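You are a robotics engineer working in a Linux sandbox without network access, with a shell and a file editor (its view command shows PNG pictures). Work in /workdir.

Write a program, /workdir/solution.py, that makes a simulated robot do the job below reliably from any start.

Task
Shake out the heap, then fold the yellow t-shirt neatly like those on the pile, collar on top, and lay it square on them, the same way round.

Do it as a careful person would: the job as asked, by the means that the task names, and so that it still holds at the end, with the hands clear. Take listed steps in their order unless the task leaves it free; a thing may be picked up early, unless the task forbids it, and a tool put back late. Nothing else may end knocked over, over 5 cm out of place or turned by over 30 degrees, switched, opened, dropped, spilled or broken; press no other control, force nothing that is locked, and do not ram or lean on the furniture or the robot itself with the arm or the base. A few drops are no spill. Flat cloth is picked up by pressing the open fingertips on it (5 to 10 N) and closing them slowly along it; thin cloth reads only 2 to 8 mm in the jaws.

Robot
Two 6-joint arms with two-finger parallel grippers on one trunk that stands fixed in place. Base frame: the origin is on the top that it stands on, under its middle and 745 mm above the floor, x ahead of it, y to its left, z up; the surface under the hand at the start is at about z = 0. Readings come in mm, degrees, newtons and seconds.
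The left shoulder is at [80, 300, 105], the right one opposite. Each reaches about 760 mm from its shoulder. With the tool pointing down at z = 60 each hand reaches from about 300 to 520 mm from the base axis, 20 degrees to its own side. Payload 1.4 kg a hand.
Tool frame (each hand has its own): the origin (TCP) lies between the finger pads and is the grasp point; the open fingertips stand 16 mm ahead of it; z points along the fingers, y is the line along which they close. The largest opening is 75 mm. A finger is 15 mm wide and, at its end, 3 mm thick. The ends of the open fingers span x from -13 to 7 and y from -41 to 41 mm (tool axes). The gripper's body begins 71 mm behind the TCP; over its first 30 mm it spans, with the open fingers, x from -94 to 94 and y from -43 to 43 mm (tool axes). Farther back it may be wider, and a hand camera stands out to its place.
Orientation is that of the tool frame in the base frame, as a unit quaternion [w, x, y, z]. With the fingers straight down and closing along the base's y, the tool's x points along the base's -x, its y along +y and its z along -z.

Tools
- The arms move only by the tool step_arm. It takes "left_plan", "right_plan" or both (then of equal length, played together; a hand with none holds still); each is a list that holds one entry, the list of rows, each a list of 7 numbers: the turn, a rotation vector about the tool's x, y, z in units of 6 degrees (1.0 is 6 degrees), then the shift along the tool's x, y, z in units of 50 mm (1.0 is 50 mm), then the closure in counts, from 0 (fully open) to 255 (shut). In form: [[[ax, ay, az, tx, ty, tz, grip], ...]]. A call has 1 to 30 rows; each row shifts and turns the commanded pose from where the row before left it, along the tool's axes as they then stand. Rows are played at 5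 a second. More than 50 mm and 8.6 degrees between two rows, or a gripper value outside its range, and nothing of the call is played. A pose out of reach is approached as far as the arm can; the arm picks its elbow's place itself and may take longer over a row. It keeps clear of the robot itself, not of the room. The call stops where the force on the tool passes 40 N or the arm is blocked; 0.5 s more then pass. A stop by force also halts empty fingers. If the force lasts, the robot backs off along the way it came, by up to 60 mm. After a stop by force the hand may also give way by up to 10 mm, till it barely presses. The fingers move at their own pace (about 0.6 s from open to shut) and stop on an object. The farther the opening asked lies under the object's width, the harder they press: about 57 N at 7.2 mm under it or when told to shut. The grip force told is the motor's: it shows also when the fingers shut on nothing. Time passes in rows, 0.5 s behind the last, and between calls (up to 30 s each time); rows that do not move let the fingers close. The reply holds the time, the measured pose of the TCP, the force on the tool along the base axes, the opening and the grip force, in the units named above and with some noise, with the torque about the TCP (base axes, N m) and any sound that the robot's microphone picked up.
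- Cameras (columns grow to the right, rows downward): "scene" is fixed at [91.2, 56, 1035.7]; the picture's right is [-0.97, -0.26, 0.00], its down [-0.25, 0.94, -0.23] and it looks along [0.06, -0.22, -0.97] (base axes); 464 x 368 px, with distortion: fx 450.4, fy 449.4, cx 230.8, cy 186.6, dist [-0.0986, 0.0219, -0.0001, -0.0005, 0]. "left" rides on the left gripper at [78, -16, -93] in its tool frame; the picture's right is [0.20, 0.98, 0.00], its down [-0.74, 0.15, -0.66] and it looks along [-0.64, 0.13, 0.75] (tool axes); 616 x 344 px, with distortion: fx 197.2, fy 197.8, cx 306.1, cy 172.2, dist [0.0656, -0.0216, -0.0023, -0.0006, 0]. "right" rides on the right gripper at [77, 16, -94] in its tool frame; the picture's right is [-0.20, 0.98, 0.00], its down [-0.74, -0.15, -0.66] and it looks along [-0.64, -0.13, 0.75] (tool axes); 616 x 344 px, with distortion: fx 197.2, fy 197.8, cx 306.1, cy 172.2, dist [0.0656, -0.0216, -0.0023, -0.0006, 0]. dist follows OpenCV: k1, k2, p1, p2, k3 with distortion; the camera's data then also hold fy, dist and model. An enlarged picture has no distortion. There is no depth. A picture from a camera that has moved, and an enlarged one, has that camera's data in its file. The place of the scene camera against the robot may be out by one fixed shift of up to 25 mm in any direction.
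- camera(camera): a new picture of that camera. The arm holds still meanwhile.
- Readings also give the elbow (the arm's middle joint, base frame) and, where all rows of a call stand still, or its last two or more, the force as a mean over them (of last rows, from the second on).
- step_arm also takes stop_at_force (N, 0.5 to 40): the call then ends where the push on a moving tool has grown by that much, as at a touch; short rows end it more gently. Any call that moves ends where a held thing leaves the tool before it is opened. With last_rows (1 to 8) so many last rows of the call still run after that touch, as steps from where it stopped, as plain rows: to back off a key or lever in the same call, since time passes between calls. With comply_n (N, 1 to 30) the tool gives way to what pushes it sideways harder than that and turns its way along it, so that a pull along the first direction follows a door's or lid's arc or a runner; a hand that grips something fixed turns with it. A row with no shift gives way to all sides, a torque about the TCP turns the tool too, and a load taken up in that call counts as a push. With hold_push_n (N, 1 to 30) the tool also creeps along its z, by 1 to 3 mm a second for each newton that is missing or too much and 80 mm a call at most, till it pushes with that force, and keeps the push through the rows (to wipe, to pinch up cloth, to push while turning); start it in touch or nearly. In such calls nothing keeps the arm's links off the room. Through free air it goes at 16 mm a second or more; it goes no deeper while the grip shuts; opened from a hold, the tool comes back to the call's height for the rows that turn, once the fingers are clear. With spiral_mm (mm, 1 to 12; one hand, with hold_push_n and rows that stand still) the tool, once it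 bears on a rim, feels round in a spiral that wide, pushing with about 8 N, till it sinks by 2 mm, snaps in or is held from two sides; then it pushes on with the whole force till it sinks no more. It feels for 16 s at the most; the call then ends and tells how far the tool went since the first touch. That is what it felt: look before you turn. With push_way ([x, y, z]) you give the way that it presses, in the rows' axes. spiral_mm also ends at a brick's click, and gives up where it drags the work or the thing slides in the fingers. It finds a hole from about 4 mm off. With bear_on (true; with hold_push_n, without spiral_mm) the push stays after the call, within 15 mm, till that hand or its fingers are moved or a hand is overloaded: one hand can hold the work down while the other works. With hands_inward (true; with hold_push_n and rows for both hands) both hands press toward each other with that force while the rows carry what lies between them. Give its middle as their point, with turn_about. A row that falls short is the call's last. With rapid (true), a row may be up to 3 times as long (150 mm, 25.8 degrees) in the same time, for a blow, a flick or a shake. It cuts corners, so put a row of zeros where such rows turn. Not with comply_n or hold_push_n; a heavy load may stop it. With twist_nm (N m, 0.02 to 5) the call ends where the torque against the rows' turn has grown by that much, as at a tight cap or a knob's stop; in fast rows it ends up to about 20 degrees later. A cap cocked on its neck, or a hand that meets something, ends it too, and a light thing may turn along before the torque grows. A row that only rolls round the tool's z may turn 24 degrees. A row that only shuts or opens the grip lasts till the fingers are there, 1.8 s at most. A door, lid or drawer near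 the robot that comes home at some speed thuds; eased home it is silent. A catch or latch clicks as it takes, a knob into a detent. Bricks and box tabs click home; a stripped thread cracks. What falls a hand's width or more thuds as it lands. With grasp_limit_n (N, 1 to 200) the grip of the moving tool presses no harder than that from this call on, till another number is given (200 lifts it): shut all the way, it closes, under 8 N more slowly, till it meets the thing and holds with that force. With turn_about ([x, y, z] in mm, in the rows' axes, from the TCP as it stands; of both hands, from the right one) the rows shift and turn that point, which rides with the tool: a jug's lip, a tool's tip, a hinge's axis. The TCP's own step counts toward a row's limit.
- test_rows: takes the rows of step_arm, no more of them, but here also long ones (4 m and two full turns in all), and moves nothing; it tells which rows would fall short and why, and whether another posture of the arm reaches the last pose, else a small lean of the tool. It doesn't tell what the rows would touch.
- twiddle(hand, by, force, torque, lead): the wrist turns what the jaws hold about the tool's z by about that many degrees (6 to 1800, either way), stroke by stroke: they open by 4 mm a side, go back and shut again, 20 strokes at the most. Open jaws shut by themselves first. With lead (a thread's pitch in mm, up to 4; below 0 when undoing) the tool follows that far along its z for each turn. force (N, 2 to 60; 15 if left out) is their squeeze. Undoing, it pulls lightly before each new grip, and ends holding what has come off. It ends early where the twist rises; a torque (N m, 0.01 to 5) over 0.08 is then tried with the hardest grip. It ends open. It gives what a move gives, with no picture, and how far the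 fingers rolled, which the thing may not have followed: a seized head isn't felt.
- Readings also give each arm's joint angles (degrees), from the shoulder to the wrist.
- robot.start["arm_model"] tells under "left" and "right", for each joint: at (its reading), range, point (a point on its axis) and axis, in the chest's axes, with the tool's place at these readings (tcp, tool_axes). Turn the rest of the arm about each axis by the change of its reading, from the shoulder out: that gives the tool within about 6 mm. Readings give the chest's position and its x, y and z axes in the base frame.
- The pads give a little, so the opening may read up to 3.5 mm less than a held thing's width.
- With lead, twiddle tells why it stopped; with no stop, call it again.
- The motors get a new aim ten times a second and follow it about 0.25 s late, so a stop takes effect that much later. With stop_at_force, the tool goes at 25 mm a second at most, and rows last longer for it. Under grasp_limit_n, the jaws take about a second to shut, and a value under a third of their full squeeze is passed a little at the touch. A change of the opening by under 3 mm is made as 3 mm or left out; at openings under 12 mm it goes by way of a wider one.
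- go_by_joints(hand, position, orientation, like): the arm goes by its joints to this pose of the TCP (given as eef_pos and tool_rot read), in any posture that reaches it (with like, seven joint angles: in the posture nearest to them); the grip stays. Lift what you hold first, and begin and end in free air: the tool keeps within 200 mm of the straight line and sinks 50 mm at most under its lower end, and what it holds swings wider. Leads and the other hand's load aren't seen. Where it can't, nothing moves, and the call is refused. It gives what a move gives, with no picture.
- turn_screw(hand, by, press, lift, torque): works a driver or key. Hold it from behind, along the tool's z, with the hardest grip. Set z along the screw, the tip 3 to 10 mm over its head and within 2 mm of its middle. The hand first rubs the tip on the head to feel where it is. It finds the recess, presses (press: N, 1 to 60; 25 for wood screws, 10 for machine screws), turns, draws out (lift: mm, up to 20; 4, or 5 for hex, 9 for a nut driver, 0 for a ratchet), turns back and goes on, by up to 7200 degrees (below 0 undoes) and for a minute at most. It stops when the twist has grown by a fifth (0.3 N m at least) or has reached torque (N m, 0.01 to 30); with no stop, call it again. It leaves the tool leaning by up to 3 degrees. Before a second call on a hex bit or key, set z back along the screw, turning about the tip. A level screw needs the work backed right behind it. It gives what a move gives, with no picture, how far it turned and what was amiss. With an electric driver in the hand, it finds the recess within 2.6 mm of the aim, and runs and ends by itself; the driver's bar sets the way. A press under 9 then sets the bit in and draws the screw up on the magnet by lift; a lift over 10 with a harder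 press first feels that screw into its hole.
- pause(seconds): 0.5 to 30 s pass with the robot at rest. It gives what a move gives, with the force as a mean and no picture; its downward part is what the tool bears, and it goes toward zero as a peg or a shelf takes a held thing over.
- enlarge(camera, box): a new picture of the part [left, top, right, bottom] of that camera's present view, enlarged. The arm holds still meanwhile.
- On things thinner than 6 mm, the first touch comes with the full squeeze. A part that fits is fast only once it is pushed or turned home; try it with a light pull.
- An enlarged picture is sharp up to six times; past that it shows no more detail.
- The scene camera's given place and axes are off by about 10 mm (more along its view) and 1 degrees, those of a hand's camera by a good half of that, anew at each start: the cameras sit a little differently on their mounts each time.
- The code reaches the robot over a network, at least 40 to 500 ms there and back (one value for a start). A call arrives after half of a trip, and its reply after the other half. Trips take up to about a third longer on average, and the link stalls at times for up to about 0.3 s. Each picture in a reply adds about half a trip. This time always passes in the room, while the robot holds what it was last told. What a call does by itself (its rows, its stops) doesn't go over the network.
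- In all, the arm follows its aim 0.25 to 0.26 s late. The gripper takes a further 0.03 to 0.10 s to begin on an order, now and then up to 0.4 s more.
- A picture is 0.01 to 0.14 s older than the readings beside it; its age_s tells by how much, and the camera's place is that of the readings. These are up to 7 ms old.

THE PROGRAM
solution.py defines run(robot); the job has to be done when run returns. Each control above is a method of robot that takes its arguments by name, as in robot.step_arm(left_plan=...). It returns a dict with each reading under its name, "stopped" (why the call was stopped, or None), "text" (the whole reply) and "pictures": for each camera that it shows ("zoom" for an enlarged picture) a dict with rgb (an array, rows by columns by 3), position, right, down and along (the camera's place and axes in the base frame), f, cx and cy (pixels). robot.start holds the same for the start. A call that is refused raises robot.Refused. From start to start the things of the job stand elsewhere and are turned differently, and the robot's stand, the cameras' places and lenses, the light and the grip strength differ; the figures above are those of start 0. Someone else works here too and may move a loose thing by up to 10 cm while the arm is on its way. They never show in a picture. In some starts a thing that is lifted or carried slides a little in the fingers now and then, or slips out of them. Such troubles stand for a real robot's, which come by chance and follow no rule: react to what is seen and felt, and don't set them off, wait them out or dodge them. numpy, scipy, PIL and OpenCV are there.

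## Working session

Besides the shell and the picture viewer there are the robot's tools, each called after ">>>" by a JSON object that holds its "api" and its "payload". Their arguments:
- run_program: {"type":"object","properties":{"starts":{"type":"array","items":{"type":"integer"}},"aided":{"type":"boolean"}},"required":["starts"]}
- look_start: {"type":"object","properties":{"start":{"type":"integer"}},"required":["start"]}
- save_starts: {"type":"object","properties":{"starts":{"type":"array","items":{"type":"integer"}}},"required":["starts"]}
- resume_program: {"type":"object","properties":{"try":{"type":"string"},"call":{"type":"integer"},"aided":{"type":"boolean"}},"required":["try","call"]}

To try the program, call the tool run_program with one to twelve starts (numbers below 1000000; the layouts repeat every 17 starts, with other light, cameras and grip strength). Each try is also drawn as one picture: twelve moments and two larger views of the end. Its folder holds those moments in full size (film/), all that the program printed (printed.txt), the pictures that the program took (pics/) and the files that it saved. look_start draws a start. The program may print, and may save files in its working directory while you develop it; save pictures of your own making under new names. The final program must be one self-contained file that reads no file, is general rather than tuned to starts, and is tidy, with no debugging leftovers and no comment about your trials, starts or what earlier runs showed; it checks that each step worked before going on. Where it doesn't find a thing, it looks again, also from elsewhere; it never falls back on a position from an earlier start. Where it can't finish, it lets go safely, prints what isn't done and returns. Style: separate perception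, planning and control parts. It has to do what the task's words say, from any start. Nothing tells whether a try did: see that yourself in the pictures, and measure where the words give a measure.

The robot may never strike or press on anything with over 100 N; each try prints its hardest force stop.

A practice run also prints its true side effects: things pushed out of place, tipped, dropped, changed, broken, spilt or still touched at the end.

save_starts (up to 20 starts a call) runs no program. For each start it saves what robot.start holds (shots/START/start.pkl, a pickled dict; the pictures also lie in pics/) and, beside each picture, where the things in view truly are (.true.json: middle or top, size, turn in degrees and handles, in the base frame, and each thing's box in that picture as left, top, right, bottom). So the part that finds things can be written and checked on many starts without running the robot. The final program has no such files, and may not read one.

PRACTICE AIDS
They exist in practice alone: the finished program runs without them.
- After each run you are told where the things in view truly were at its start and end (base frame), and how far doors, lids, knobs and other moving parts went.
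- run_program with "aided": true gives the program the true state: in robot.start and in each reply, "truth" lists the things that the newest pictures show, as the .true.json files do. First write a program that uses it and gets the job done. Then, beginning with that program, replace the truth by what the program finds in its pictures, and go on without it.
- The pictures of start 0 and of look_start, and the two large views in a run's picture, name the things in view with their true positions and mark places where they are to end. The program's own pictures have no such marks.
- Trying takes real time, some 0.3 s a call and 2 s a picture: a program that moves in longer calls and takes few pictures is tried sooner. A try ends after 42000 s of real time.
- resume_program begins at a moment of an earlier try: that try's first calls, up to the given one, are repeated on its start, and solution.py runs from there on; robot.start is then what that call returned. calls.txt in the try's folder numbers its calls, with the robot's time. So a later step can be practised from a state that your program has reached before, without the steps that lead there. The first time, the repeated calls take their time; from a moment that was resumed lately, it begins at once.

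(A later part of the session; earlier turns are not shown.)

>>> {"api": "run_program", "payload": {"starts": [10,3,15,5,8,13], "aided": true}}

```text
start 10: the program ran to its end; ended at 82 s after 93 calls; force stops 0; side effects: none; picture: runs/009_start10/film.png
truly, at the start (base frame, mm): yellow t-shirt middle [233.0, 32.0, 28.0], its own corners (two of the hem, then the upper outer ends) [[170.0, 49.0, 2.0], [199.0, -38.0, 2.0], [230.0, -65.0, 1.0], [188.0, 114.0, 1.0]], the middle of its top edge [333.0, 12.0, 2.0], 20% lying open; folded pink t-shirt middle [96.0, 604.0, 39.0], turned -92.0 degrees; folded green t-shirt middle [106.0, 605.0, 18.0], turned -94.0 degrees; shirt board middle [101.0, 608.0, 4.0], turned -93.0 degrees
truly, at the end (base frame, mm): yellow t-shirt middle [233.0, 32.0, 28.0], its own corners (two of the hem, then the upper outer ends) [[170.0, 49.0, 2.0], [199.0, -38.0, 2.0], [230.0, -65.0, 1.0], [188.0, 114.0, 1.0]], the middle of its top edge [333.0, 12.0, 2.0], 20% lying open; folded pink t-shirt middle [96.0, 604.0, 39.0], turned -92.0 degrees; folded green t-shirt middle [106.0, 605.0, 18.0], turned -94.0 degrees; shirt board middle [101.0, 608.0, 4.0], turned -93.0 degrees

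start 3: the program ran to its end; ended at 82 s after 91 calls; force stops 0; side effects: none; picture: runs/009_start3/film.png
truly, at the start (base frame, mm): yellow t-shirt middle [270.0, 39.0, 28.0], its own corners (two of the hem, then the upper outer ends) [[205.0, 37.0, 2.0], [259.0, -38.0, 2.0], [296.0, -54.0, 1.0], [203.0, 104.0, 1.0]], the middle of its top edge [372.0, 50.0, 2.0], 20% lying open; folded pink t-shirt middle [94.0, 536.0, 39.0], turned -92.0 degrees; folded green t-shirt middle [104.0, 537.0, 18.0], turned -95.0 degrees; shirt board middle [100.0, 540.0, 4.0], turned -93.0 degrees
truly, at the end (base frame, mm): yellow t-shirt middle [270.0, 39.0, 28.0], its own corners (two of the hem, then the upper outer ends) [[205.0, 37.0, 2.0], [259.0, -38.0, 2.0], [296.0, -54.0, 1.0], [203.0, 104.0, 1.0]], the middle of its top edge [372.0, 50.0, 2.0], 20% lying open; folded pink t-shirt middle [94.0, 536.0, 39.0], turned -92.0 degrees; folded green t-shirt middle [104.0, 537.0, 18.0], turned -95.0 degrees; shirt board middle [100.0, 540.0, 4.0], turned -93.0 degrees

start 15: the program ran to its end; ended at 94 s after 83 calls; force stops 0; side effects: none; picture: runs/009_start15/film.png
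truly, at the start (base frame, mm): yellow t-shirt middle [225.0, 96.0, 28.0], its own corners (two of the hem, then the upper outer ends) [[290.0, 99.0, 2.0], [235.0, 173.0, 2.0], [198.0, 189.0, 1.0], [293.0, 32.0, 1.0]], the middle of its top edge [123.0, 84.0, 2.0], 21% lying open; folded pink t-shirt middle [394.0, -455.0, 39.0], turned 105.0 degrees; folded green t-shirt middle [384.0, -467.0, 18.0], turned 102.0 degrees; shirt board middle [390.0, -460.0, 4.0], turned 104.0 degrees
truly, at the end (base frame, mm): yellow t-shirt middle [225.0, 96.0, 28.0], its own corners (two of the hem, then the upper outer ends) [[290.0, 99.0, 2.0], [235.0, 173.0, 2.0], [198.0, 189.0, 1.0], [293.0, 32.0, 1.0]], the middle of its top edge [123.0, 84.0, 2.0], 21% lying open; folded pink t-shirt middle [394.0, -455.0, 39.0], turned 105.0 degrees; folded green t-shirt middle [384.0, -467.0, 18.0], turned 102.0 degrees; shirt board middle [390.0, -460.0, 4.0], turned 104.0 degrees

start 5: the program ran to its end; ended at 101 s after 93 calls; force stops 0; side effects: none; picture: runs/009_start5/film.png
truly, at the start (base frame, mm): yellow t-shirt middle [187.0, 80.0, 28.0], its own corners (two of the hem, then the upper outer ends) [[245.0, 50.0, 2.0], [234.0, 142.0, 2.0], [209.0, 174.0, 1.0], [214.0, -9.0, 1.0]], the middle of its top edge [93.0, 120.0, 2.0], 21% lying open; folded pink t-shirt middle [309.0, -489.0, 39.0], turned 89.0 degrees; folded green t-shirt middle [299.0, -491.0, 18.0], turned 86.0 degrees; shirt board middle [303.0, -493.0, 4.0], turned 88.0 degrees
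truly, at the end (base frame, mm): yellow t-shirt middle [187.0, 80.0, 28.0], its own corners (two of the hem, then the upper outer ends) [[245.0, 50.0, 2.0], [234.0, 142.0, 2.0], [209.0, 174.0, 1.0], [214.0, -9.0, 1.0]], the middle of its top edge [93.0, 120.0, 2.0], 21% lying open; folded pink t-shirt middle [309.0, -489.0, 39.0], turned 89.0 degrees; folded green t-shirt middle [299.0, -491.0, 18.0], turned 86.0 degrees; shirt board middle [303.0, -493.0, 4.0], turned 88.0 degrees

start 8: the program ran to its end; ended at 104 s after 93 calls; force stops 0; side effects: none; picture: runs/009_start8/film.png
truly, at the start (base frame, mm): yellow t-shirt middle [252.0, 7.0, 28.0], its own corners (two of the hem, then the upper outer ends) [[316.0, -9.0, 2.0], [284.0, 78.0, 2.0], [253.0, 104.0, 1.0], [299.0, -74.0, 1.0]], the middle of its top edge [151.0, 25.0, 2.0], 21% lying open; folded pink t-shirt middle [380.0, -575.0, 39.0], turned 116.0 degrees; folded green t-shirt middle [373.0, -581.0, 18.0], turned 113.0 degrees; shirt board middle [377.0, -582.0, 4.0], turned 114.0 degrees
truly, at the end (base frame, mm): yellow t-shirt middle [252.0, 7.0, 28.0], its own corners (two of the hem, then the upper outer ends) [[316.0, -9.0, 2.0], [284.0, 78.0, 2.0], [253.0, 104.0, 1.0], [299.0, -74.0, 1.0]], the middle of its top edge [151.0, 25.0, 2.0], 21% lying open; folded pink t-shirt middle [380.0, -575.0, 39.0], turned 116.0 degrees; folded green t-shirt middle [373.0, -581.0, 18.0], turned 113.0 degrees; shirt board middle [377.0, -582.0, 4.0], turned 114.0 degrees

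start 13: the program ran to its end; ended at 127 s after 93 calls; force stops 0; side effects: none; picture: runs/009_start13/film.png
truly, at the start (base frame, mm): yellow t-shirt middle [180.0, -20.0, 28.0], its own corners (two of the hem, then the upper outer ends) [[241.0, -44.0, 2.0], [222.0, 46.0, 2.0], [194.0, 76.0, 1.0], [216.0, -106.0, 1.0]], the middle of its top edge [83.0, 10.0, 2.0], 20% lying open; folded pink t-shirt middle [403.0, -598.0, 39.0], turned 60.0 degrees; folded green t-shirt middle [395.0, -601.0, 18.0], turned 58.0 degrees; shirt board middle [396.0, -599.0, 4.0], turned 59.0 degrees
truly, at the end (base frame, mm): yellow t-shirt middle [180.0, -20.0, 28.0], its own corners (two of the hem, then the upper outer ends) [[241.0, -44.0, 2.0], [222.0, 46.0, 2.0], [194.0, 76.0, 1.0], [216.0, -106.0, 1.0]], the middle of its top edge [83.0, 10.0, 2.0], 20% lying open; folded pink t-shirt middle [403.0, -598.0, 39.0], turned 60.0 degrees; folded green t-shirt middle [395.0, -601.0, 18.0], turned 58.0 degrees; shirt board middle [396.0, -599.0, 4.0], turned 59.0 degrees
```

```bash
cd /workdir; grep -h -o "TEXT.*" runs/008*/log.txt runs/009*/log.txt| cut -c1-200 | sed 's/[0-9.]\+/N/g' | sort | uniq -c; for s in 10 15 13; do grep "^#" runs/00[89]_start$s/log.txt | cut -c1-130| tr -s ' '; done; grep -h "etback\|Error" runs/00[89]*/log.txt | cut -c1-200; ls runs | tail -3
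```

```text
# touch right [ 460. -170. 12.3 18. 38. 12.4] [ 459.2 -170.3 15.6 18.2 37.9 12.4]
# touch right [ 460. -170. 15.5 18. 14.3 4.6] [ 460.4 -169.6 16.8 17.5 14.6 4.3]
# touch right [ 460. -170. 13.1 78. 7.3 34.2] [ 460.8 -170.2 17.4 78.4 6.6 34.8]
# touch right [ 460. -170. 13.1 -42. 26. -23.4] [ 460.3 -170.5 15.6 -41.9 26.3 -24.2]
# touch right [480. 60. 12.3 40.6 30.4 26. ] [480. 60.5 18.2 40. 30.3 26.2]
# touch right [ 330. -250. 12.3 10.5 39.3 7.3] [ 330.4 -250.9 16. 10.9 39.6 7.4]
# touch right [ 330. -250. 13.1 70.5 11.7 33. ] [ 329.9 -249.6 17.4 70.2 11.5 33.3]
# touch left [460. 170. 12.3 -18. 38. -12.4] [460.2 171.3 27.6 -17.6 38.3 -12.1]
# touch left [460. 170. 15.5 -18. 14.3 -4.6] [458.7 169. 21.5 -18.1 14. -4.8]
# touch left [460. 170. 13.1 42. 26. 23.4] [459.5 170.8 25.4 41.6 26.2 23.1]
# touch left [460. 170. 13.1 -78. 7.3 -34.2] [460.5 169.6 20.8 -77.4 7.1 -34.3]
# touch left [480. -60. 12.3 -40.6 30.4 -26. ] [479.5 -60.6 31. -41.2 30.7 -26.3]
# touch left [330. 250. 12.3 -10.5 39.3 -7.3] [327.6 249.9 28.1 -9.9 39.1 -6.1]
# touch left [330. 250. 13.1 -70.5 11.7 -33. ] [329.6 249.1 20.4 -70.8 11.5 -33.4]
# touch left [460. 170. 12.3 -18. 38. -12.4] [459.2 171.1 20.8 -17.7 37.6 -12.2]
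# touch left [460. 170. 15.5 -18. 14.3 -4.6] [460.5 169.3 19. -18. 14.8 -4.7]
# touch left [460. 170. 13.1 42. 26. 23.4] [460.5 170.3 20.1 41.9 26. 23.8]
# touch left [460. 170. 13.1 -78. 7.3 -34.2] [459.8 169. 19. -78.2 6.8 -34.6]
# touch left [480. -60. 12.3 -40.6 30.4 -26. ] [479.8 -59.1 23.3 -41. 30.4 -26.3]
# touch right [ 460. -170. 12.3 18. 38. 12.4] [ 457.4 -169.6 14.7 17.7 37.8 12.3]
# touch right [ 460. -170. 15.5 18. 14.3 4.6] [ 461. -170.4 16.9 18. 14.3 4.7]
# touch right [ 460. -170. 13.1 78. 7.3 34.2] [ 458.8 -169.5 18.5 77.8 6.9 34.1]
# touch right [ 460. -170. 13.1 -42. 26. -23.4] [ 461. -170.7 12.5 -41.7 26.4 -23.1]
# touch right [480. 60. 12.3 40.6 30.4 26. ] [480.9 60.2 16.8 40.1 30.7 25.9]
# touch right [ 330. -250. 12.3 10.5 39.3 7.3] [ 330.9 -250.8 14.3 10.6 39.2 7.5]
# touch right [ 330. -250. 13.1 70.5 11.7 33. ] [ 330.5 -249.1 18.7 70.6 11.4 32.9]
# touch left [460. 170. 12.3 -18. 38. -12.4] [460.1 171. 24.5 -18.1 38.1 -12.3]
# touch left [460. 170. 15.5 -18. 14.3 -4.6] [460.9 169.5 20.5 -17.6 14.4 -4.4]
# touch left [460. 170. 13.1 42. 26. 23.4] [459.6 169.1 21.1 41.8 25.9 23.6]
# touch left [460. 170. 13.1 -78. 7.3 -34.2] [458.8 170.2 21.5 -78.1 7.1 -34.7]
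# touch left [480. -60. 12.3 -40.6 30.4 -26. ] [479.5 -60.2 29.3 -41.2 30.3 -26.4]
# touch left [330. 250. 12.3 -10.5 39.3 -7.3] [329.7 250. 24.5 -10. 39.1 -6.5]
# touch left [330. 250. 13.1 -70.5 11.7 -33. ] [328.1 249.1 21.3 -70.4 11.9 -33.5]
# touch right [ 460. -170. 12.3 18. 38. 12.4] [ 458.9 -169.9 10.9 18.2 37.4 12.7]
# touch right [ 460. -170. 15.5 18. 14.3 4.6] [ 459.5 -169.5 15.4 18. 14.5 4.9]
# touch right [ 460. -170. 13.1 78. 7.3 34.2] [ 459. -168.7 16.2 77.2 7.2 34.4]
# touch right [ 460. -170. 13.1 -42. 26. -23.4] [ 459.9 -170.4 12.1 -41.2 26.4 -23.6]
# touch right [480. 60. 12.3 40.6 30.4 26. ] [482. 60.2 13.3 40. 30.6 26.2]
# touch right [ 330. -250. 12.3 10.5 39.3 7.3] [ 330.6 -252. 10.4 10.6 39.5 7. ]
# touch right [ 330. -250. 13.1 70.5 11.7 33. ] [ 330.1 -248.5 16.1 70.4 11.7 33.1]
# setback no clear path for the left hand
009_start3
009_start5
009_start8grep: runs/008*/log.txt: No such file or directory
```

```bash
cd /workdir; ls; wc -l src/*.py; ls runs | head -80
```

```text
pics
runs
shots
solution.py
src
start0
tmp
   41 src/a_head.py
  223 src/c_reach.py
   41 src/ctl0.py
   40 src/dev.py
   84 src/e_arms.py
   30 src/kin.py
  459 total
002_start10
003_start10
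004_start10
005_start0
005_start10
005_start12
005_start5
005_start7
005_start9
006_start1
006_start10
006_start14
006_start15
006_start16
006_start3
006_start4
006_start5
006_start6
006_start7
006_start8
006_start9
007_start15
007_start22
007_start32
007_start5
009_start10
009_start13
009_start15
009_start3
009_start5
009_start8
```

```bash
cd /workdir; cat src/a_head.py src/c_reach.py src/e_arms.py src/dev.py; cat solution.py
```

```text
"""Shake out a heaped t-shirt, fold it, and lay it on the pile of folded shirts.

Lengths are in mm and angles in degrees, in the robot's base frame.
"""
import re

import cv2
import numpy as np
from scipy import ndimage
from scipy.optimize import least_squares
from scipy.spatial import cKDTree
from scipy.spatial.transform import Rotation

SIDE = {"left": 1.0, "right": -1.0}
OTHER = {"left": "right", "right": "left"}


class Setback(Exception):
    """A step did not have the effect that it should have had."""


def unit(v):
    v = np.asarray(v, float)
    return v / max(np.linalg.norm(v), 1e-9)


def direction(angle):
    return np.array([np.cos(np.radians(angle)), np.sin(np.radians(angle))])


def bearing(v):
    return float(np.degrees(np.arctan2(v[1], v[0])))


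def wrap(angle, period=360.0):
    return (angle + period / 2) % period - period / 2


def turned(points, angle):
    c, s = direction(angle)
    return np.asarray(points, float) @ np.array([[c, s], [-s, c]])
from a_head import *
# =============================================================================
# Planning: the arms' reach and paths
# =============================================================================
# A pose is (x, y, z, spin, lean_x, lean_y): the tool points down, is spun about the
# vertical, and is then leant so that the fingers point towards (lean_x, lean_y).

UPPER_ARM, FOREARM, FOREARM_OFFSET, WRIST_LINK = 264.0, 245.0, 60.0, 74.0
TOOL_LENGTH, TOOL_OFFSET, FINGERTIP = 166.3, 44.0, 16.0
LEAN_STEP = 6.0
LEANS = np.stack(np.meshgrid(*[np.arange(-120.0, 121.0, LEAN_STEP)] * 2, indexing="ij"), -1)


def foot(hand):
    return np.array([60.0, 300.0 * SIDE[hand]])


def pose(xy, z, spin, tilt=0.0):
    """A pose whose fingers close along a level line, tilted about that line."""
    return np.array([xy[0], xy[1], z, spin, *(tilt * direction(spin))])


def tool_axes(poses):
    poses = np.asarray(poses, float)
    flat = poses.reshape(-1, 6)
    spin = np.radians(flat[:, 3])
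    down = np.zeros((len(flat), 3, 3))
    down[:, 0, 0], down[:, 1, 0] = -np.cos(spin), -np.sin(spin)
    down[:, 0, 1], down[:, 1, 1] = -np.sin(spin), np.cos(spin)
    down[:, 2, 2] = -1.0
    lean = Rotation.from_rotvec(np.c_[flat[:, 5], -flat[:, 4], np.zeros(len(flat))], degrees=True)
    return (lean.as_matrix() @ down).reshape(poses.shape[:-1] + (3, 3))


def pose_from_axes(position, axes, near_spin):
    lean = unit(axes[:2, 2]) * np.degrees(np.arccos(np.clip(-axes[2, 2], -1, 1)))
    down = Rotation.from_rotvec([-lean[1], lean[0], 0.0], degrees=True).as_matrix() @ axes
    return np.array([*position, near_spin + wrap(bearing(-down[:2, 0]) - near_spin), *lean])


def posture(hand, poses):
    """Inverse kinematics: the room left to the joint limits, and balls that cover the arm."""
    axes, tcp = tool_axes(poses), poses[..., :3]
    x, y, z = axes[..., 0], axes[..., 1], axes[..., 2]
    wrist = tcp - TOOL_OFFSET * x - TOOL_LENGTH * z
    base = np.array([*foot(hand), 105.0])
    rel = wrist - base
    swing = np.arctan2(rel[..., 1], rel[..., 0])
    out = np.stack([np.cos(swing), np.sin(swing), np.zeros_like(swing)], -1)
    across = np.stack([-out[..., 1], out[..., 0], out[..., 2]], -1)

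    def dot(a, b):
        return np.einsum("...i,...i", a, b)

    def ray(angle):
        return np.sin(angle)[..., None] * out + np.cos(angle)[..., None] * np.array([0.0, 0.0, 1.0])

    yaw = np.arcsin(np.clip(dot(z, across), -1, 1))
    pitch = np.arctan2(-z[..., 2], dot(z, out))
    radius = np.hypot(rel[..., 0], rel[..., 1])
    r, h = radius - 20.0 - WRIST_LINK * np.cos(pitch), rel[..., 2] + WRIST_LINK * np.sin(pitch)
    span, fore = np.hypot(r, h), np.hypot(FOREARM, FOREARM_OFFSET)
    bend = np.arccos(np.clip((span**2 - UPPER_ARM**2 - fore**2) / (2 * UPPER_ARM * fore), -1, 1))
    shoulder = np.arctan2(r, h) - np.arctan2(fore * np.sin(bend), UPPER_ARM + fore * np.cos(bend))
    elbow = bend + np.arctan2(FOREARM_OFFSET, FOREARM)
    nod = pitch - shoulder - elbow + np.pi / 2
    back = ray(pitch)
    roll = np.arctan2(dot(y, back), -dot(x, back))
    deg = np.degrees
    room = np.minimum.reduce([
        140 - abs(deg(swing)), deg(shoulder) + 60, 170 - deg(elbow), 85.5 - abs(deg(nod)), 78 - abs(deg(yaw)),
        115 - abs(deg(roll)), (UPPER_ARM + fore - 5 - span) / 2, (radius - 70) / 4])
    joint = base + 20.0 * out + UPPER_ARM * ray(shoulder)
    along = ray(shoulder + elbow)
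    bar = joint + FOREARM_OFFSET * ray(shoulder + elbow - np.pi / 2)
    balls = np.stack([joint, bar + 54 * along, bar + 140 * along, bar + FOREARM * along, wrist + 65 * back, wrist,
                      tcp - TOOL_OFFSET * x - 100 * z, tcp + 78 * x - 16 * SIDE[hand] * y - 93 * z,
                      tcp - 20 * x - 45 * z, (base + joint) / 2], -2)
    return room, balls


BALL_RADII = np.array([50.0, 48.0, 42.0, 48.0, 44.0, 40.0, 58.0, 20.0, 38.0, 48.0])
HAND_BALLS, HAND_RADII = slice(6, 9), np.array([60.0, 18.0, 55.0])


def resample(path, ticks):
    return np.stack([np.interp(ticks, np.arange(len(path)), column) for column in path.T], 1)


class Cell:
    """The space that the arms keep to: off the wall ahead, the mast, and the wall and shelf at the sides."""
    FRONT, BACK, FLANK = 630.0, -170.0, 425.0
    EAVES, HEADROOM = 250.0, np.array([400.0, 388.0, 378.0, 372.0, 362.0, 362.0, 345.0, 380.0, 365.0, 400.0])

    def __init__(self):
        self.open_side = 0.0

    def clearance(self, hand, balls):
        x, y, z = balls[..., 0], balls[..., 1], balls[..., 2]
        aside = np.where(y * self.open_side > 0, 0.0, abs(y)) + BALL_RADII
        room = np.minimum.reduce([
            self.FRONT - x - BALL_RADII, x - BALL_RADII - self.BACK, self.FLANK - aside,
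            np.maximum(self.EAVES - aside, self.HEADROOM - z), np.hypot(x, y) - BALL_RADII - 35.0, z - BALL_RADII + 8.0])
        grip = balls[..., HAND_BALLS, :]
        x, y, z = grip[..., 0], grip[..., 1], grip[..., 2]
        base = np.array([*foot(hand), 105.0])
        upper = balls[..., :1, :] - base
        share = np.clip(((grip - base) * upper).sum(-1) / (upper**2).sum(-1), 0, 1)
        beyond_plate = np.maximum(abs(np.stack([x, abs(y), z], -1) - [60.0, 300.0, 0.0]) - [36.0, 100.0, 20.0], 0)
        own = np.minimum.reduce([
            np.linalg.norm(grip - base - share[..., None] * upper, axis=-1) - 72.0,
            np.hypot(np.hypot(x - 60.0, abs(y) - 300.0), np.maximum(z - 105.0, 0)) - 76.0,
            np.linalg.norm(beyond_plate, axis=-1) - 38.0,
            np.hypot(np.maximum(np.hypot(x, y) - 55.0, 0), np.maximum(z - 30.0, 0)) - 35.0]) - HAND_RADII
        return np.minimum(room.min(-1), own.min(-1))

    def strain(self, hand, poses, other=None):
        """0 where a pose is comfortable, 1 at the edge of what is allowed, and more beyond it."""
        room, balls = posture(hand, poses)
        gap = self.clearance(hand, balls)
        if other is not None:
            centres, radii = other
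            square = ((balls**2).sum(-1)[..., None] + (centres**2).sum(-1)[..., None, :]
                      - 2 * balls @ np.swapaxes(centres, -1, -2))
            between = np.sqrt(np.maximum(square, 0)) - BALL_RADII[:, None] - radii
            gap = np.minimum(gap, between.min((-1, -2)) - 4.0)
        return np.maximum(np.maximum(1 - room / 5.0, 1 - gap / 10.0), 0.0)

    @staticmethod
    def obstacle(hand, poses):
        return posture(hand, poses)[1], BALL_RADII

    def lean_path(self, hand, path, firm, other):
        """Leans the tool along a path as little as is needed; `firm` marks poses to be kept as they are."""
        if self.strain(hand, path, other).max() < 0.7:
            return path
        shape = LEANS.shape[:2]
        effort = (LEANS**2).sum(-1) / 900.0
        steps = [(i, j) for i in (-1, 0, 1) for j in (-1, 0, 1)]
        pinned = np.flatnonzero(firm)
        total, trace = np.zeros(shape), []
        for k, p in enumerate(path):
            trial = np.broadcast_to(p, shape + (6,)).copy()
            trial[..., 4:] += LEANS
            usable = abs(LEANS).max(-1) <= LEAN_STEP * abs(pinned - k).min()
            usable &= (np.linalg.norm(trial[..., 4:], axis=-1) < 112) & (trial[..., 4:] @ unit(p[:2] - foot(hand)) > -45)
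            usable |= effort == 0
            strain = self.strain(hand, trial[usable], (other[0][k], other[1]))
            cost = np.full(shape, 1e9)
            cost[usable] = effort[usable] + 10 * strain**2 + 300 * np.maximum(strain - 0.8, 0)
            padded = np.pad(total, 1, constant_values=1e12)
            options = np.stack([padded[1 + i:1 + i + shape[0], 1 + j:1 + j + shape[1]] + 1.0 * (i * i + j * j)
                                for i, j in steps])
            trace.append(options.argmin(0))
            total = cost + options.min(0)
        node, leans = np.unravel_index(total.argmin(), shape), []
        for came in trace[::-1]:
            leans.append(LEANS[node])
            node = tuple(np.add(node, steps[came[node]]))
        rough, smooth = path.copy(), path.copy()
        rough[:, 4:] += leans[::-1]
        smooth[:, 4:] += ndimage.gaussian_filter1d(np.array(leans[::-1]), 1.2, axis=0, mode="nearest")
        fine = (self.strain(hand, smooth, other) < np.maximum(self.strain(hand, rough, other), 0.8)) & ~firm
        return np.where(fine[:, None], smooth, rough)

    def worst_strain(self, now, paths):
        """The highest strain on the paths, not counting a strain that they start with and ease."""
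        worst = 0.0
        for hand, path in paths.items():
            strain = self.strain(hand, path, self.obstacle(OTHER[hand], paths.get(OTHER[hand], now[OTHER[hand]])))
            eased = np.flatnonzero(strain <= 0.9)
            worst = max(worst, strain[eased[0] if len(eased) else -1:].max(), 2 * (strain.max() - max(strain[0], 0.5)))
        return worst

    def plan(self, now, keys, firm_keys=(), step=16.0):
        """Fine paths through each moving hand's key poses, where the keys lie on them, and their worst strain."""
        keys = {hand: np.vstack([now[hand], *way]) for hand, way in keys.items()}
        counts = np.ceil(np.maximum(spacing(keys, step, step / 2), 1e-3))
        marks = np.r_[0, np.cumsum(counts)].astype(int)
        ticks = np.arange(marks[-1] + 1)
        firm = np.isin(ticks, [0, *marks[1:][list(firm_keys)]])
        paths = {hand: np.tile(now[hand], (len(ticks), 1)) for hand in SIDE}
        for hand, way in keys.items():
            paths[hand] = resample(way, np.interp(ticks, marks, np.arange(len(marks))))
        order = sorted(keys, key=lambda hand: SIDE[hand] * self.open_side)
        for hand in order:
            other = paths[OTHER[hand]]
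            first_of_two = len(order) == 2 and hand == order[0]
            obstacle = (other[:, None, :3], np.array([55.0])) if first_of_two else self.obstacle(OTHER[hand], other)
            paths[hand] = self.lean_path(hand, paths[hand], firm, obstacle)
        if len(order) == 2 and self.worst_strain(now, paths) > 1.0:
            for hand in order:
                paths[hand] = self.lean_path(hand, paths[hand], firm, self.obstacle(OTHER[hand], paths[OTHER[hand]]))
        paths = {hand: paths[hand] for hand in keys}
        return paths, marks, self.worst_strain(now, paths)

    def rows(self, now, keys, firm_keys, pace, turn_pace):
        """Clear paths with one pose a row, or None. `pace` is in mm a row: one value, or one for each key."""
        for step in (16.0, 7.0):
            paths, marks, strain = self.plan(now, keys, firm_keys, step)
            if strain <= 1.0:
                break
        else:
            return None
        for slowing in (1.0, 0.6, 0.35):
            ticks = [0.0]
            for first, last, speed in zip(marks, marks[1:], np.broadcast_to(pace, len(marks) - 1)):
                part = {hand: path[first:last + 1] for hand, path in paths.items()}
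                length = np.r_[0, np.cumsum(spacing(part, speed, turn_pace) + 1e-9)] / slowing
                ticks += list(first + np.interp(np.linspace(0, length[-1], max(int(length[-1] + 0.95), 1) + 1)[1:],
                                                length, np.arange(len(length))))
            coarse = {hand: resample(path, ticks) for hand, path in paths.items()}
            between = {hand: resample(path, np.arange(0, len(path) - 0.9, 0.25)) for hand, path in coarse.items()}
            if self.worst_strain(now, between) <= 1.1:
                return coarse
        return paths


def spacing(paths, pace, turn_pace):
    """How many rows each step of these simultaneous paths takes."""
    steps = np.array([np.diff(path, axis=0) for path in paths.values()])
    return np.maximum(np.linalg.norm(steps[..., :3], axis=-1) / pace,
                      np.linalg.norm(steps[..., 3:], axis=-1) / turn_pace).max(0)
from c_reach import *
# =============================================================================
# Control: the arms
# =============================================================================

OPEN = 75.0


class Arms:
    """Keeps the commanded poses of both hands and plays planned paths."""

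    def __init__(self, robot):
        self.robot = robot
        self.cell = Cell()
        self.reading = robot.start
        self.now = {hand: self.measured(hand, 0.0) for hand in SIDE}
        self.opening = {hand: OPEN for hand in SIDE}

    def measured(self, hand, near_spin=None):
        axes = Rotation.from_quat(self.reading[hand + "_tool_rot"], scalar_first=True).as_matrix()
        return pose_from_axes(self.reading[hand + "_eef_pos"], axes, self.now[hand][3] if near_spin is None else near_spin)

    def gap(self, hand):
        return self.reading[hand + "_finger_gap"]

    def force(self, hand):
        return np.array(self.reading[hand + "_contact_force"])

    def move(self, keys, pace=70.0, firm=(), opening=None, turn_pace=20.0, **options):
        """Moves the hands through their key poses, `pace` mm a row."""
        paths = self.cell.rows(self.now, keys, firm, pace, turn_pace)
        if paths is None:
            raise Setback(f"no clear path for the {' and '.join(keys)} hand")
        self.play(paths, opening, **options)

    def play(self, paths, opening=None, **options):
        """Plays paths that begin at the present poses; `opening` gives a hand one opening, or one a row."""
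        count = len(next(iter(paths.values()))) - 1
        gaps = {hand: np.broadcast_to((opening or {}).get(hand, self.opening[hand]), count) for hand in paths}
        done, restarts = 0, 0
        while done < count:
            part = {hand: np.vstack([self.now[hand], path[done + 1:done + 25]]) for hand, path in paths.items()}
            played, trouble = self.send(part, {hand: gaps[hand][done:done + 24] for hand in paths}, options)
            done += played
            if trouble and "left the tool" in trouble and restarts < 3:
                restarts += 1
            elif trouble and "stop_at_force" in options:
                return
            elif trouble:
                raise Setback(trouble)

    def send(self, paths, gaps, options):
        """One call of step_arm: gives the number of rows that were played in full, and what cut it short."""
        cuts = np.ceil(spacing(paths, 148.0, 18.0) * 0.8 + 1e-6)
        for path in paths.values():
            turns = Rotation.from_matrix(tool_axes(path))
            cuts = np.maximum.reduce([cuts, np.ceil(np.degrees((turns[:-1].inv() * turns[1:]).magnitude()) / 25.0),
                                      np.ceil(np.linalg.norm(np.diff(path[:, :3], axis=0), axis=1) / 148.0)])
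        cuts = cuts[np.cumsum(cuts) <= 30]
        ticks = np.interp(np.arange(cuts.sum() + 1), np.r_[0, np.cumsum(cuts)], np.arange(len(cuts) + 1))
        rows = {}
        for hand, path in paths.items():
            path = resample(path, ticks)
            turns = Rotation.from_matrix(tool_axes(path))
            rows[hand] = np.c_[(turns[:-1].inv() * turns[1:]).as_rotvec(degrees=True) / 6.0,
                               turns[:-1].inv().apply(np.diff(path[:, :3], axis=0)) / 50.0,
                               np.round(255 * (1 - np.clip(gaps[hand][ticks[:-1].astype(int)] / OPEN, 0, 1)))]
        every = np.vstack(list(rows.values()))
        if np.linalg.norm(every[:, :3], axis=1).max() > 1.42 or np.linalg.norm(every[:, 3:6], axis=1).max() > 0.99:
            options = dict(options, rapid=True)
        self.reading = self.robot.step_arm(**{hand + "_plan": [part.tolist()] for hand, part in rows.items()}, **options)
        short = [line for line in self.reading["text"].splitlines() if "out of reach" in line]
        trouble = self.reading["stopped"] or (short[0] if short else None)
        played = len(cuts)
        if trouble:
            row = re.search(r"row (\d+)", trouble)
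            played = int(ticks[min(int(row.group(1)), len(ticks) - 1) - 1]) if row else played - 1
        for hand, path in paths.items():
            self.now[hand] = self.measured(hand) if trouble else path[played].copy()
            self.opening[hand] = float(gaps[hand][min(played, len(cuts) - 1)])
        return played, trouble

    def grip(self, opening, **options):
        self.play({hand: np.tile(self.now[hand], (2, 1)) for hand in opening}, opening, **options)
import os,time,json,pickle,sys,traceback
import numpy as np
np.set_printoptions(precision=1,suppress=True,linewidth=220)
def start_no():
    import re
    return int(re.search(r'start(\d+)',os.getcwd()).group(1))
class Log:
    """wraps robot: logs every call to log.txt"""
    def __init__(s,robot):
        s._r=robot; s.start=robot.start; s.Refused=robot.Refused; s.t0=time.time(); s.n=0; s.f=open('log.txt','w'); s.truth=robot.start.get('truth'); s.recs=open('recs.pkl','wb')
    def note(s,*a):
        print('#',*a,file=s.f,flush=True)
    def __getattr__(s,name):
        fn=getattr(s._r,name)
        def call(**kw):
            r=fn(**kw); s.n+=1
            o=f"{s.n} {name} real={time.time()-s.t0:.0f} t={r.get('time_s')} "+' '.join(f'{k}={len(v[0]) if k.endswith("plan") else v}' for k,v in kw.items())
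            for h in ('left','right'):
                if h+'_plan' in kw:
                    o+=f" | {h[0]} {np.round(r[h+'_eef_pos'],1).tolist()} F={np.round(r[h+'_contact_force']).astype(int).tolist()} gap={r[h+'_finger_gap']}"
            if r.get('stopped'): o+=' STOP '+r['stopped']
            ex=[l for l in r['text'].split('\n') if not l.startswith(('left_','right_','left joints','right joints','hardest','stops so','chest','time_s','taken','stopped')) and 'times' not in l]
            if ex: o+=' TEXT '+'; '.join(ex)
            if r.get('truth') and r.get('pictures'):
                s.truth=r['truth']
                for t in r['truth']:
                    if 'yellow' in t['name']: o+=f" TRUE own={np.array(t['own_corners']).astype(int).tolist()} neck={np.array(t['neck']).astype(int).tolist()} open={t['lies_open']} top={t['top_z']}"
            print(o,file=s.f,flush=True)
            pickle.dump((s.n,name,kw,{k:v for k,v in r.items() if k!='pictures'}),s.recs); s.recs.flush()
            return r
        return call
    def shirt(s):
        return [t for t in s.truth if 'yellow' in t['name']][0]
def guarded(fn):
    def run(robot):
        r=Log(robot)
        try: fn(r)
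        except Exception: r.note(traceback.format_exc())
        print(' '*2500)
    return run
import sys; sys.path.insert(0,'/workdir/src'); sys.path.insert(0,'/workdir/tmp')
from e_arms import *
from dev import *
from geo import proj
@guarded
def run(robot):
    s=start_no(); A=Arms(robot); g=1 if s%17 in (3,4,6,7,9,10,14,16) else -1; A.cell.open_side=g
    free='left' if g>0 else 'right'; tight=OTHER[free]; up=np.array([0,0,1,0,0,0.])
    sc=robot.start['pictures']['scene']; c=np.array(robot.shirt()['centre'][:2])
    def park(h): return pose([450,SIDE[h]*310],120,0,68)
    A.move({h:[park(h)] for h in SIDE}); robot.camera(camera='scene')
    for b in ([0,0,232,184],[232,0,464,184],[0,184,232,368],[232,184,464,368]): robot.enlarge(camera='scene',box=b)
    for h in (tight,free):
        for xy,vs in (([460,SIDE[h]*170],[(0,40),(0,15),(60,35),(-60,35)]),([480,-SIDE[h]*60],[(0,40)]),([330,SIDE[h]*250],[(0,40),(-SIDE[h]*60,35)])):
            if np.linalg.norm(xy-c)<190: continue
            for ds,ti in vs:
                P=pose(xy,16*np.cos(np.radians(ti)),bearing(xy-foot(h))+ds,ti)
                try:
                    A.move({h:[P+90*up,P+18*up]},firm=[1],opening={h:40})
                    A.move({h:[P-14*up]},pace=4,firm=[0],stop_at_force=6)
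                    robot.note('touch',h,P,A.measured(h))
                    u,v=proj(sc,P[:3]); u=np.clip(u,58,406); v=np.clip(v,46,322)
                    robot.enlarge(camera='scene',box=[int(u-58),int(v-46),int(u+58),int(v+46)]); robot.camera(camera=h)
                    A.move({h:[P+90*up]})
                except Setback as e: robot.note('setback',h,P,e)
        A.move({h:[park(h)]})
    h=free; pile={10:(96,604),3:(94,536),15:(394,-455),5:(309,-489),8:(380,-575),13:(403,-598)}[s%17]; hd=bearing(pile-foot(h))
    A.move({h:[A.now[h]+100*up]})
    for z,ds,ti,back in ((170,0,10,120),(130,0,0,100),(110,0,0,40),(130,70,0,60),(130,-70,0,60),(130,0,25,160),(90,0,15,20)):
        try: A.move({h:[pose(pile-back*direction(hd+ds),z,hd+ds,ti)]}); robot.camera(camera=h)
        except Setback as e: robot.note('setback',e)
```

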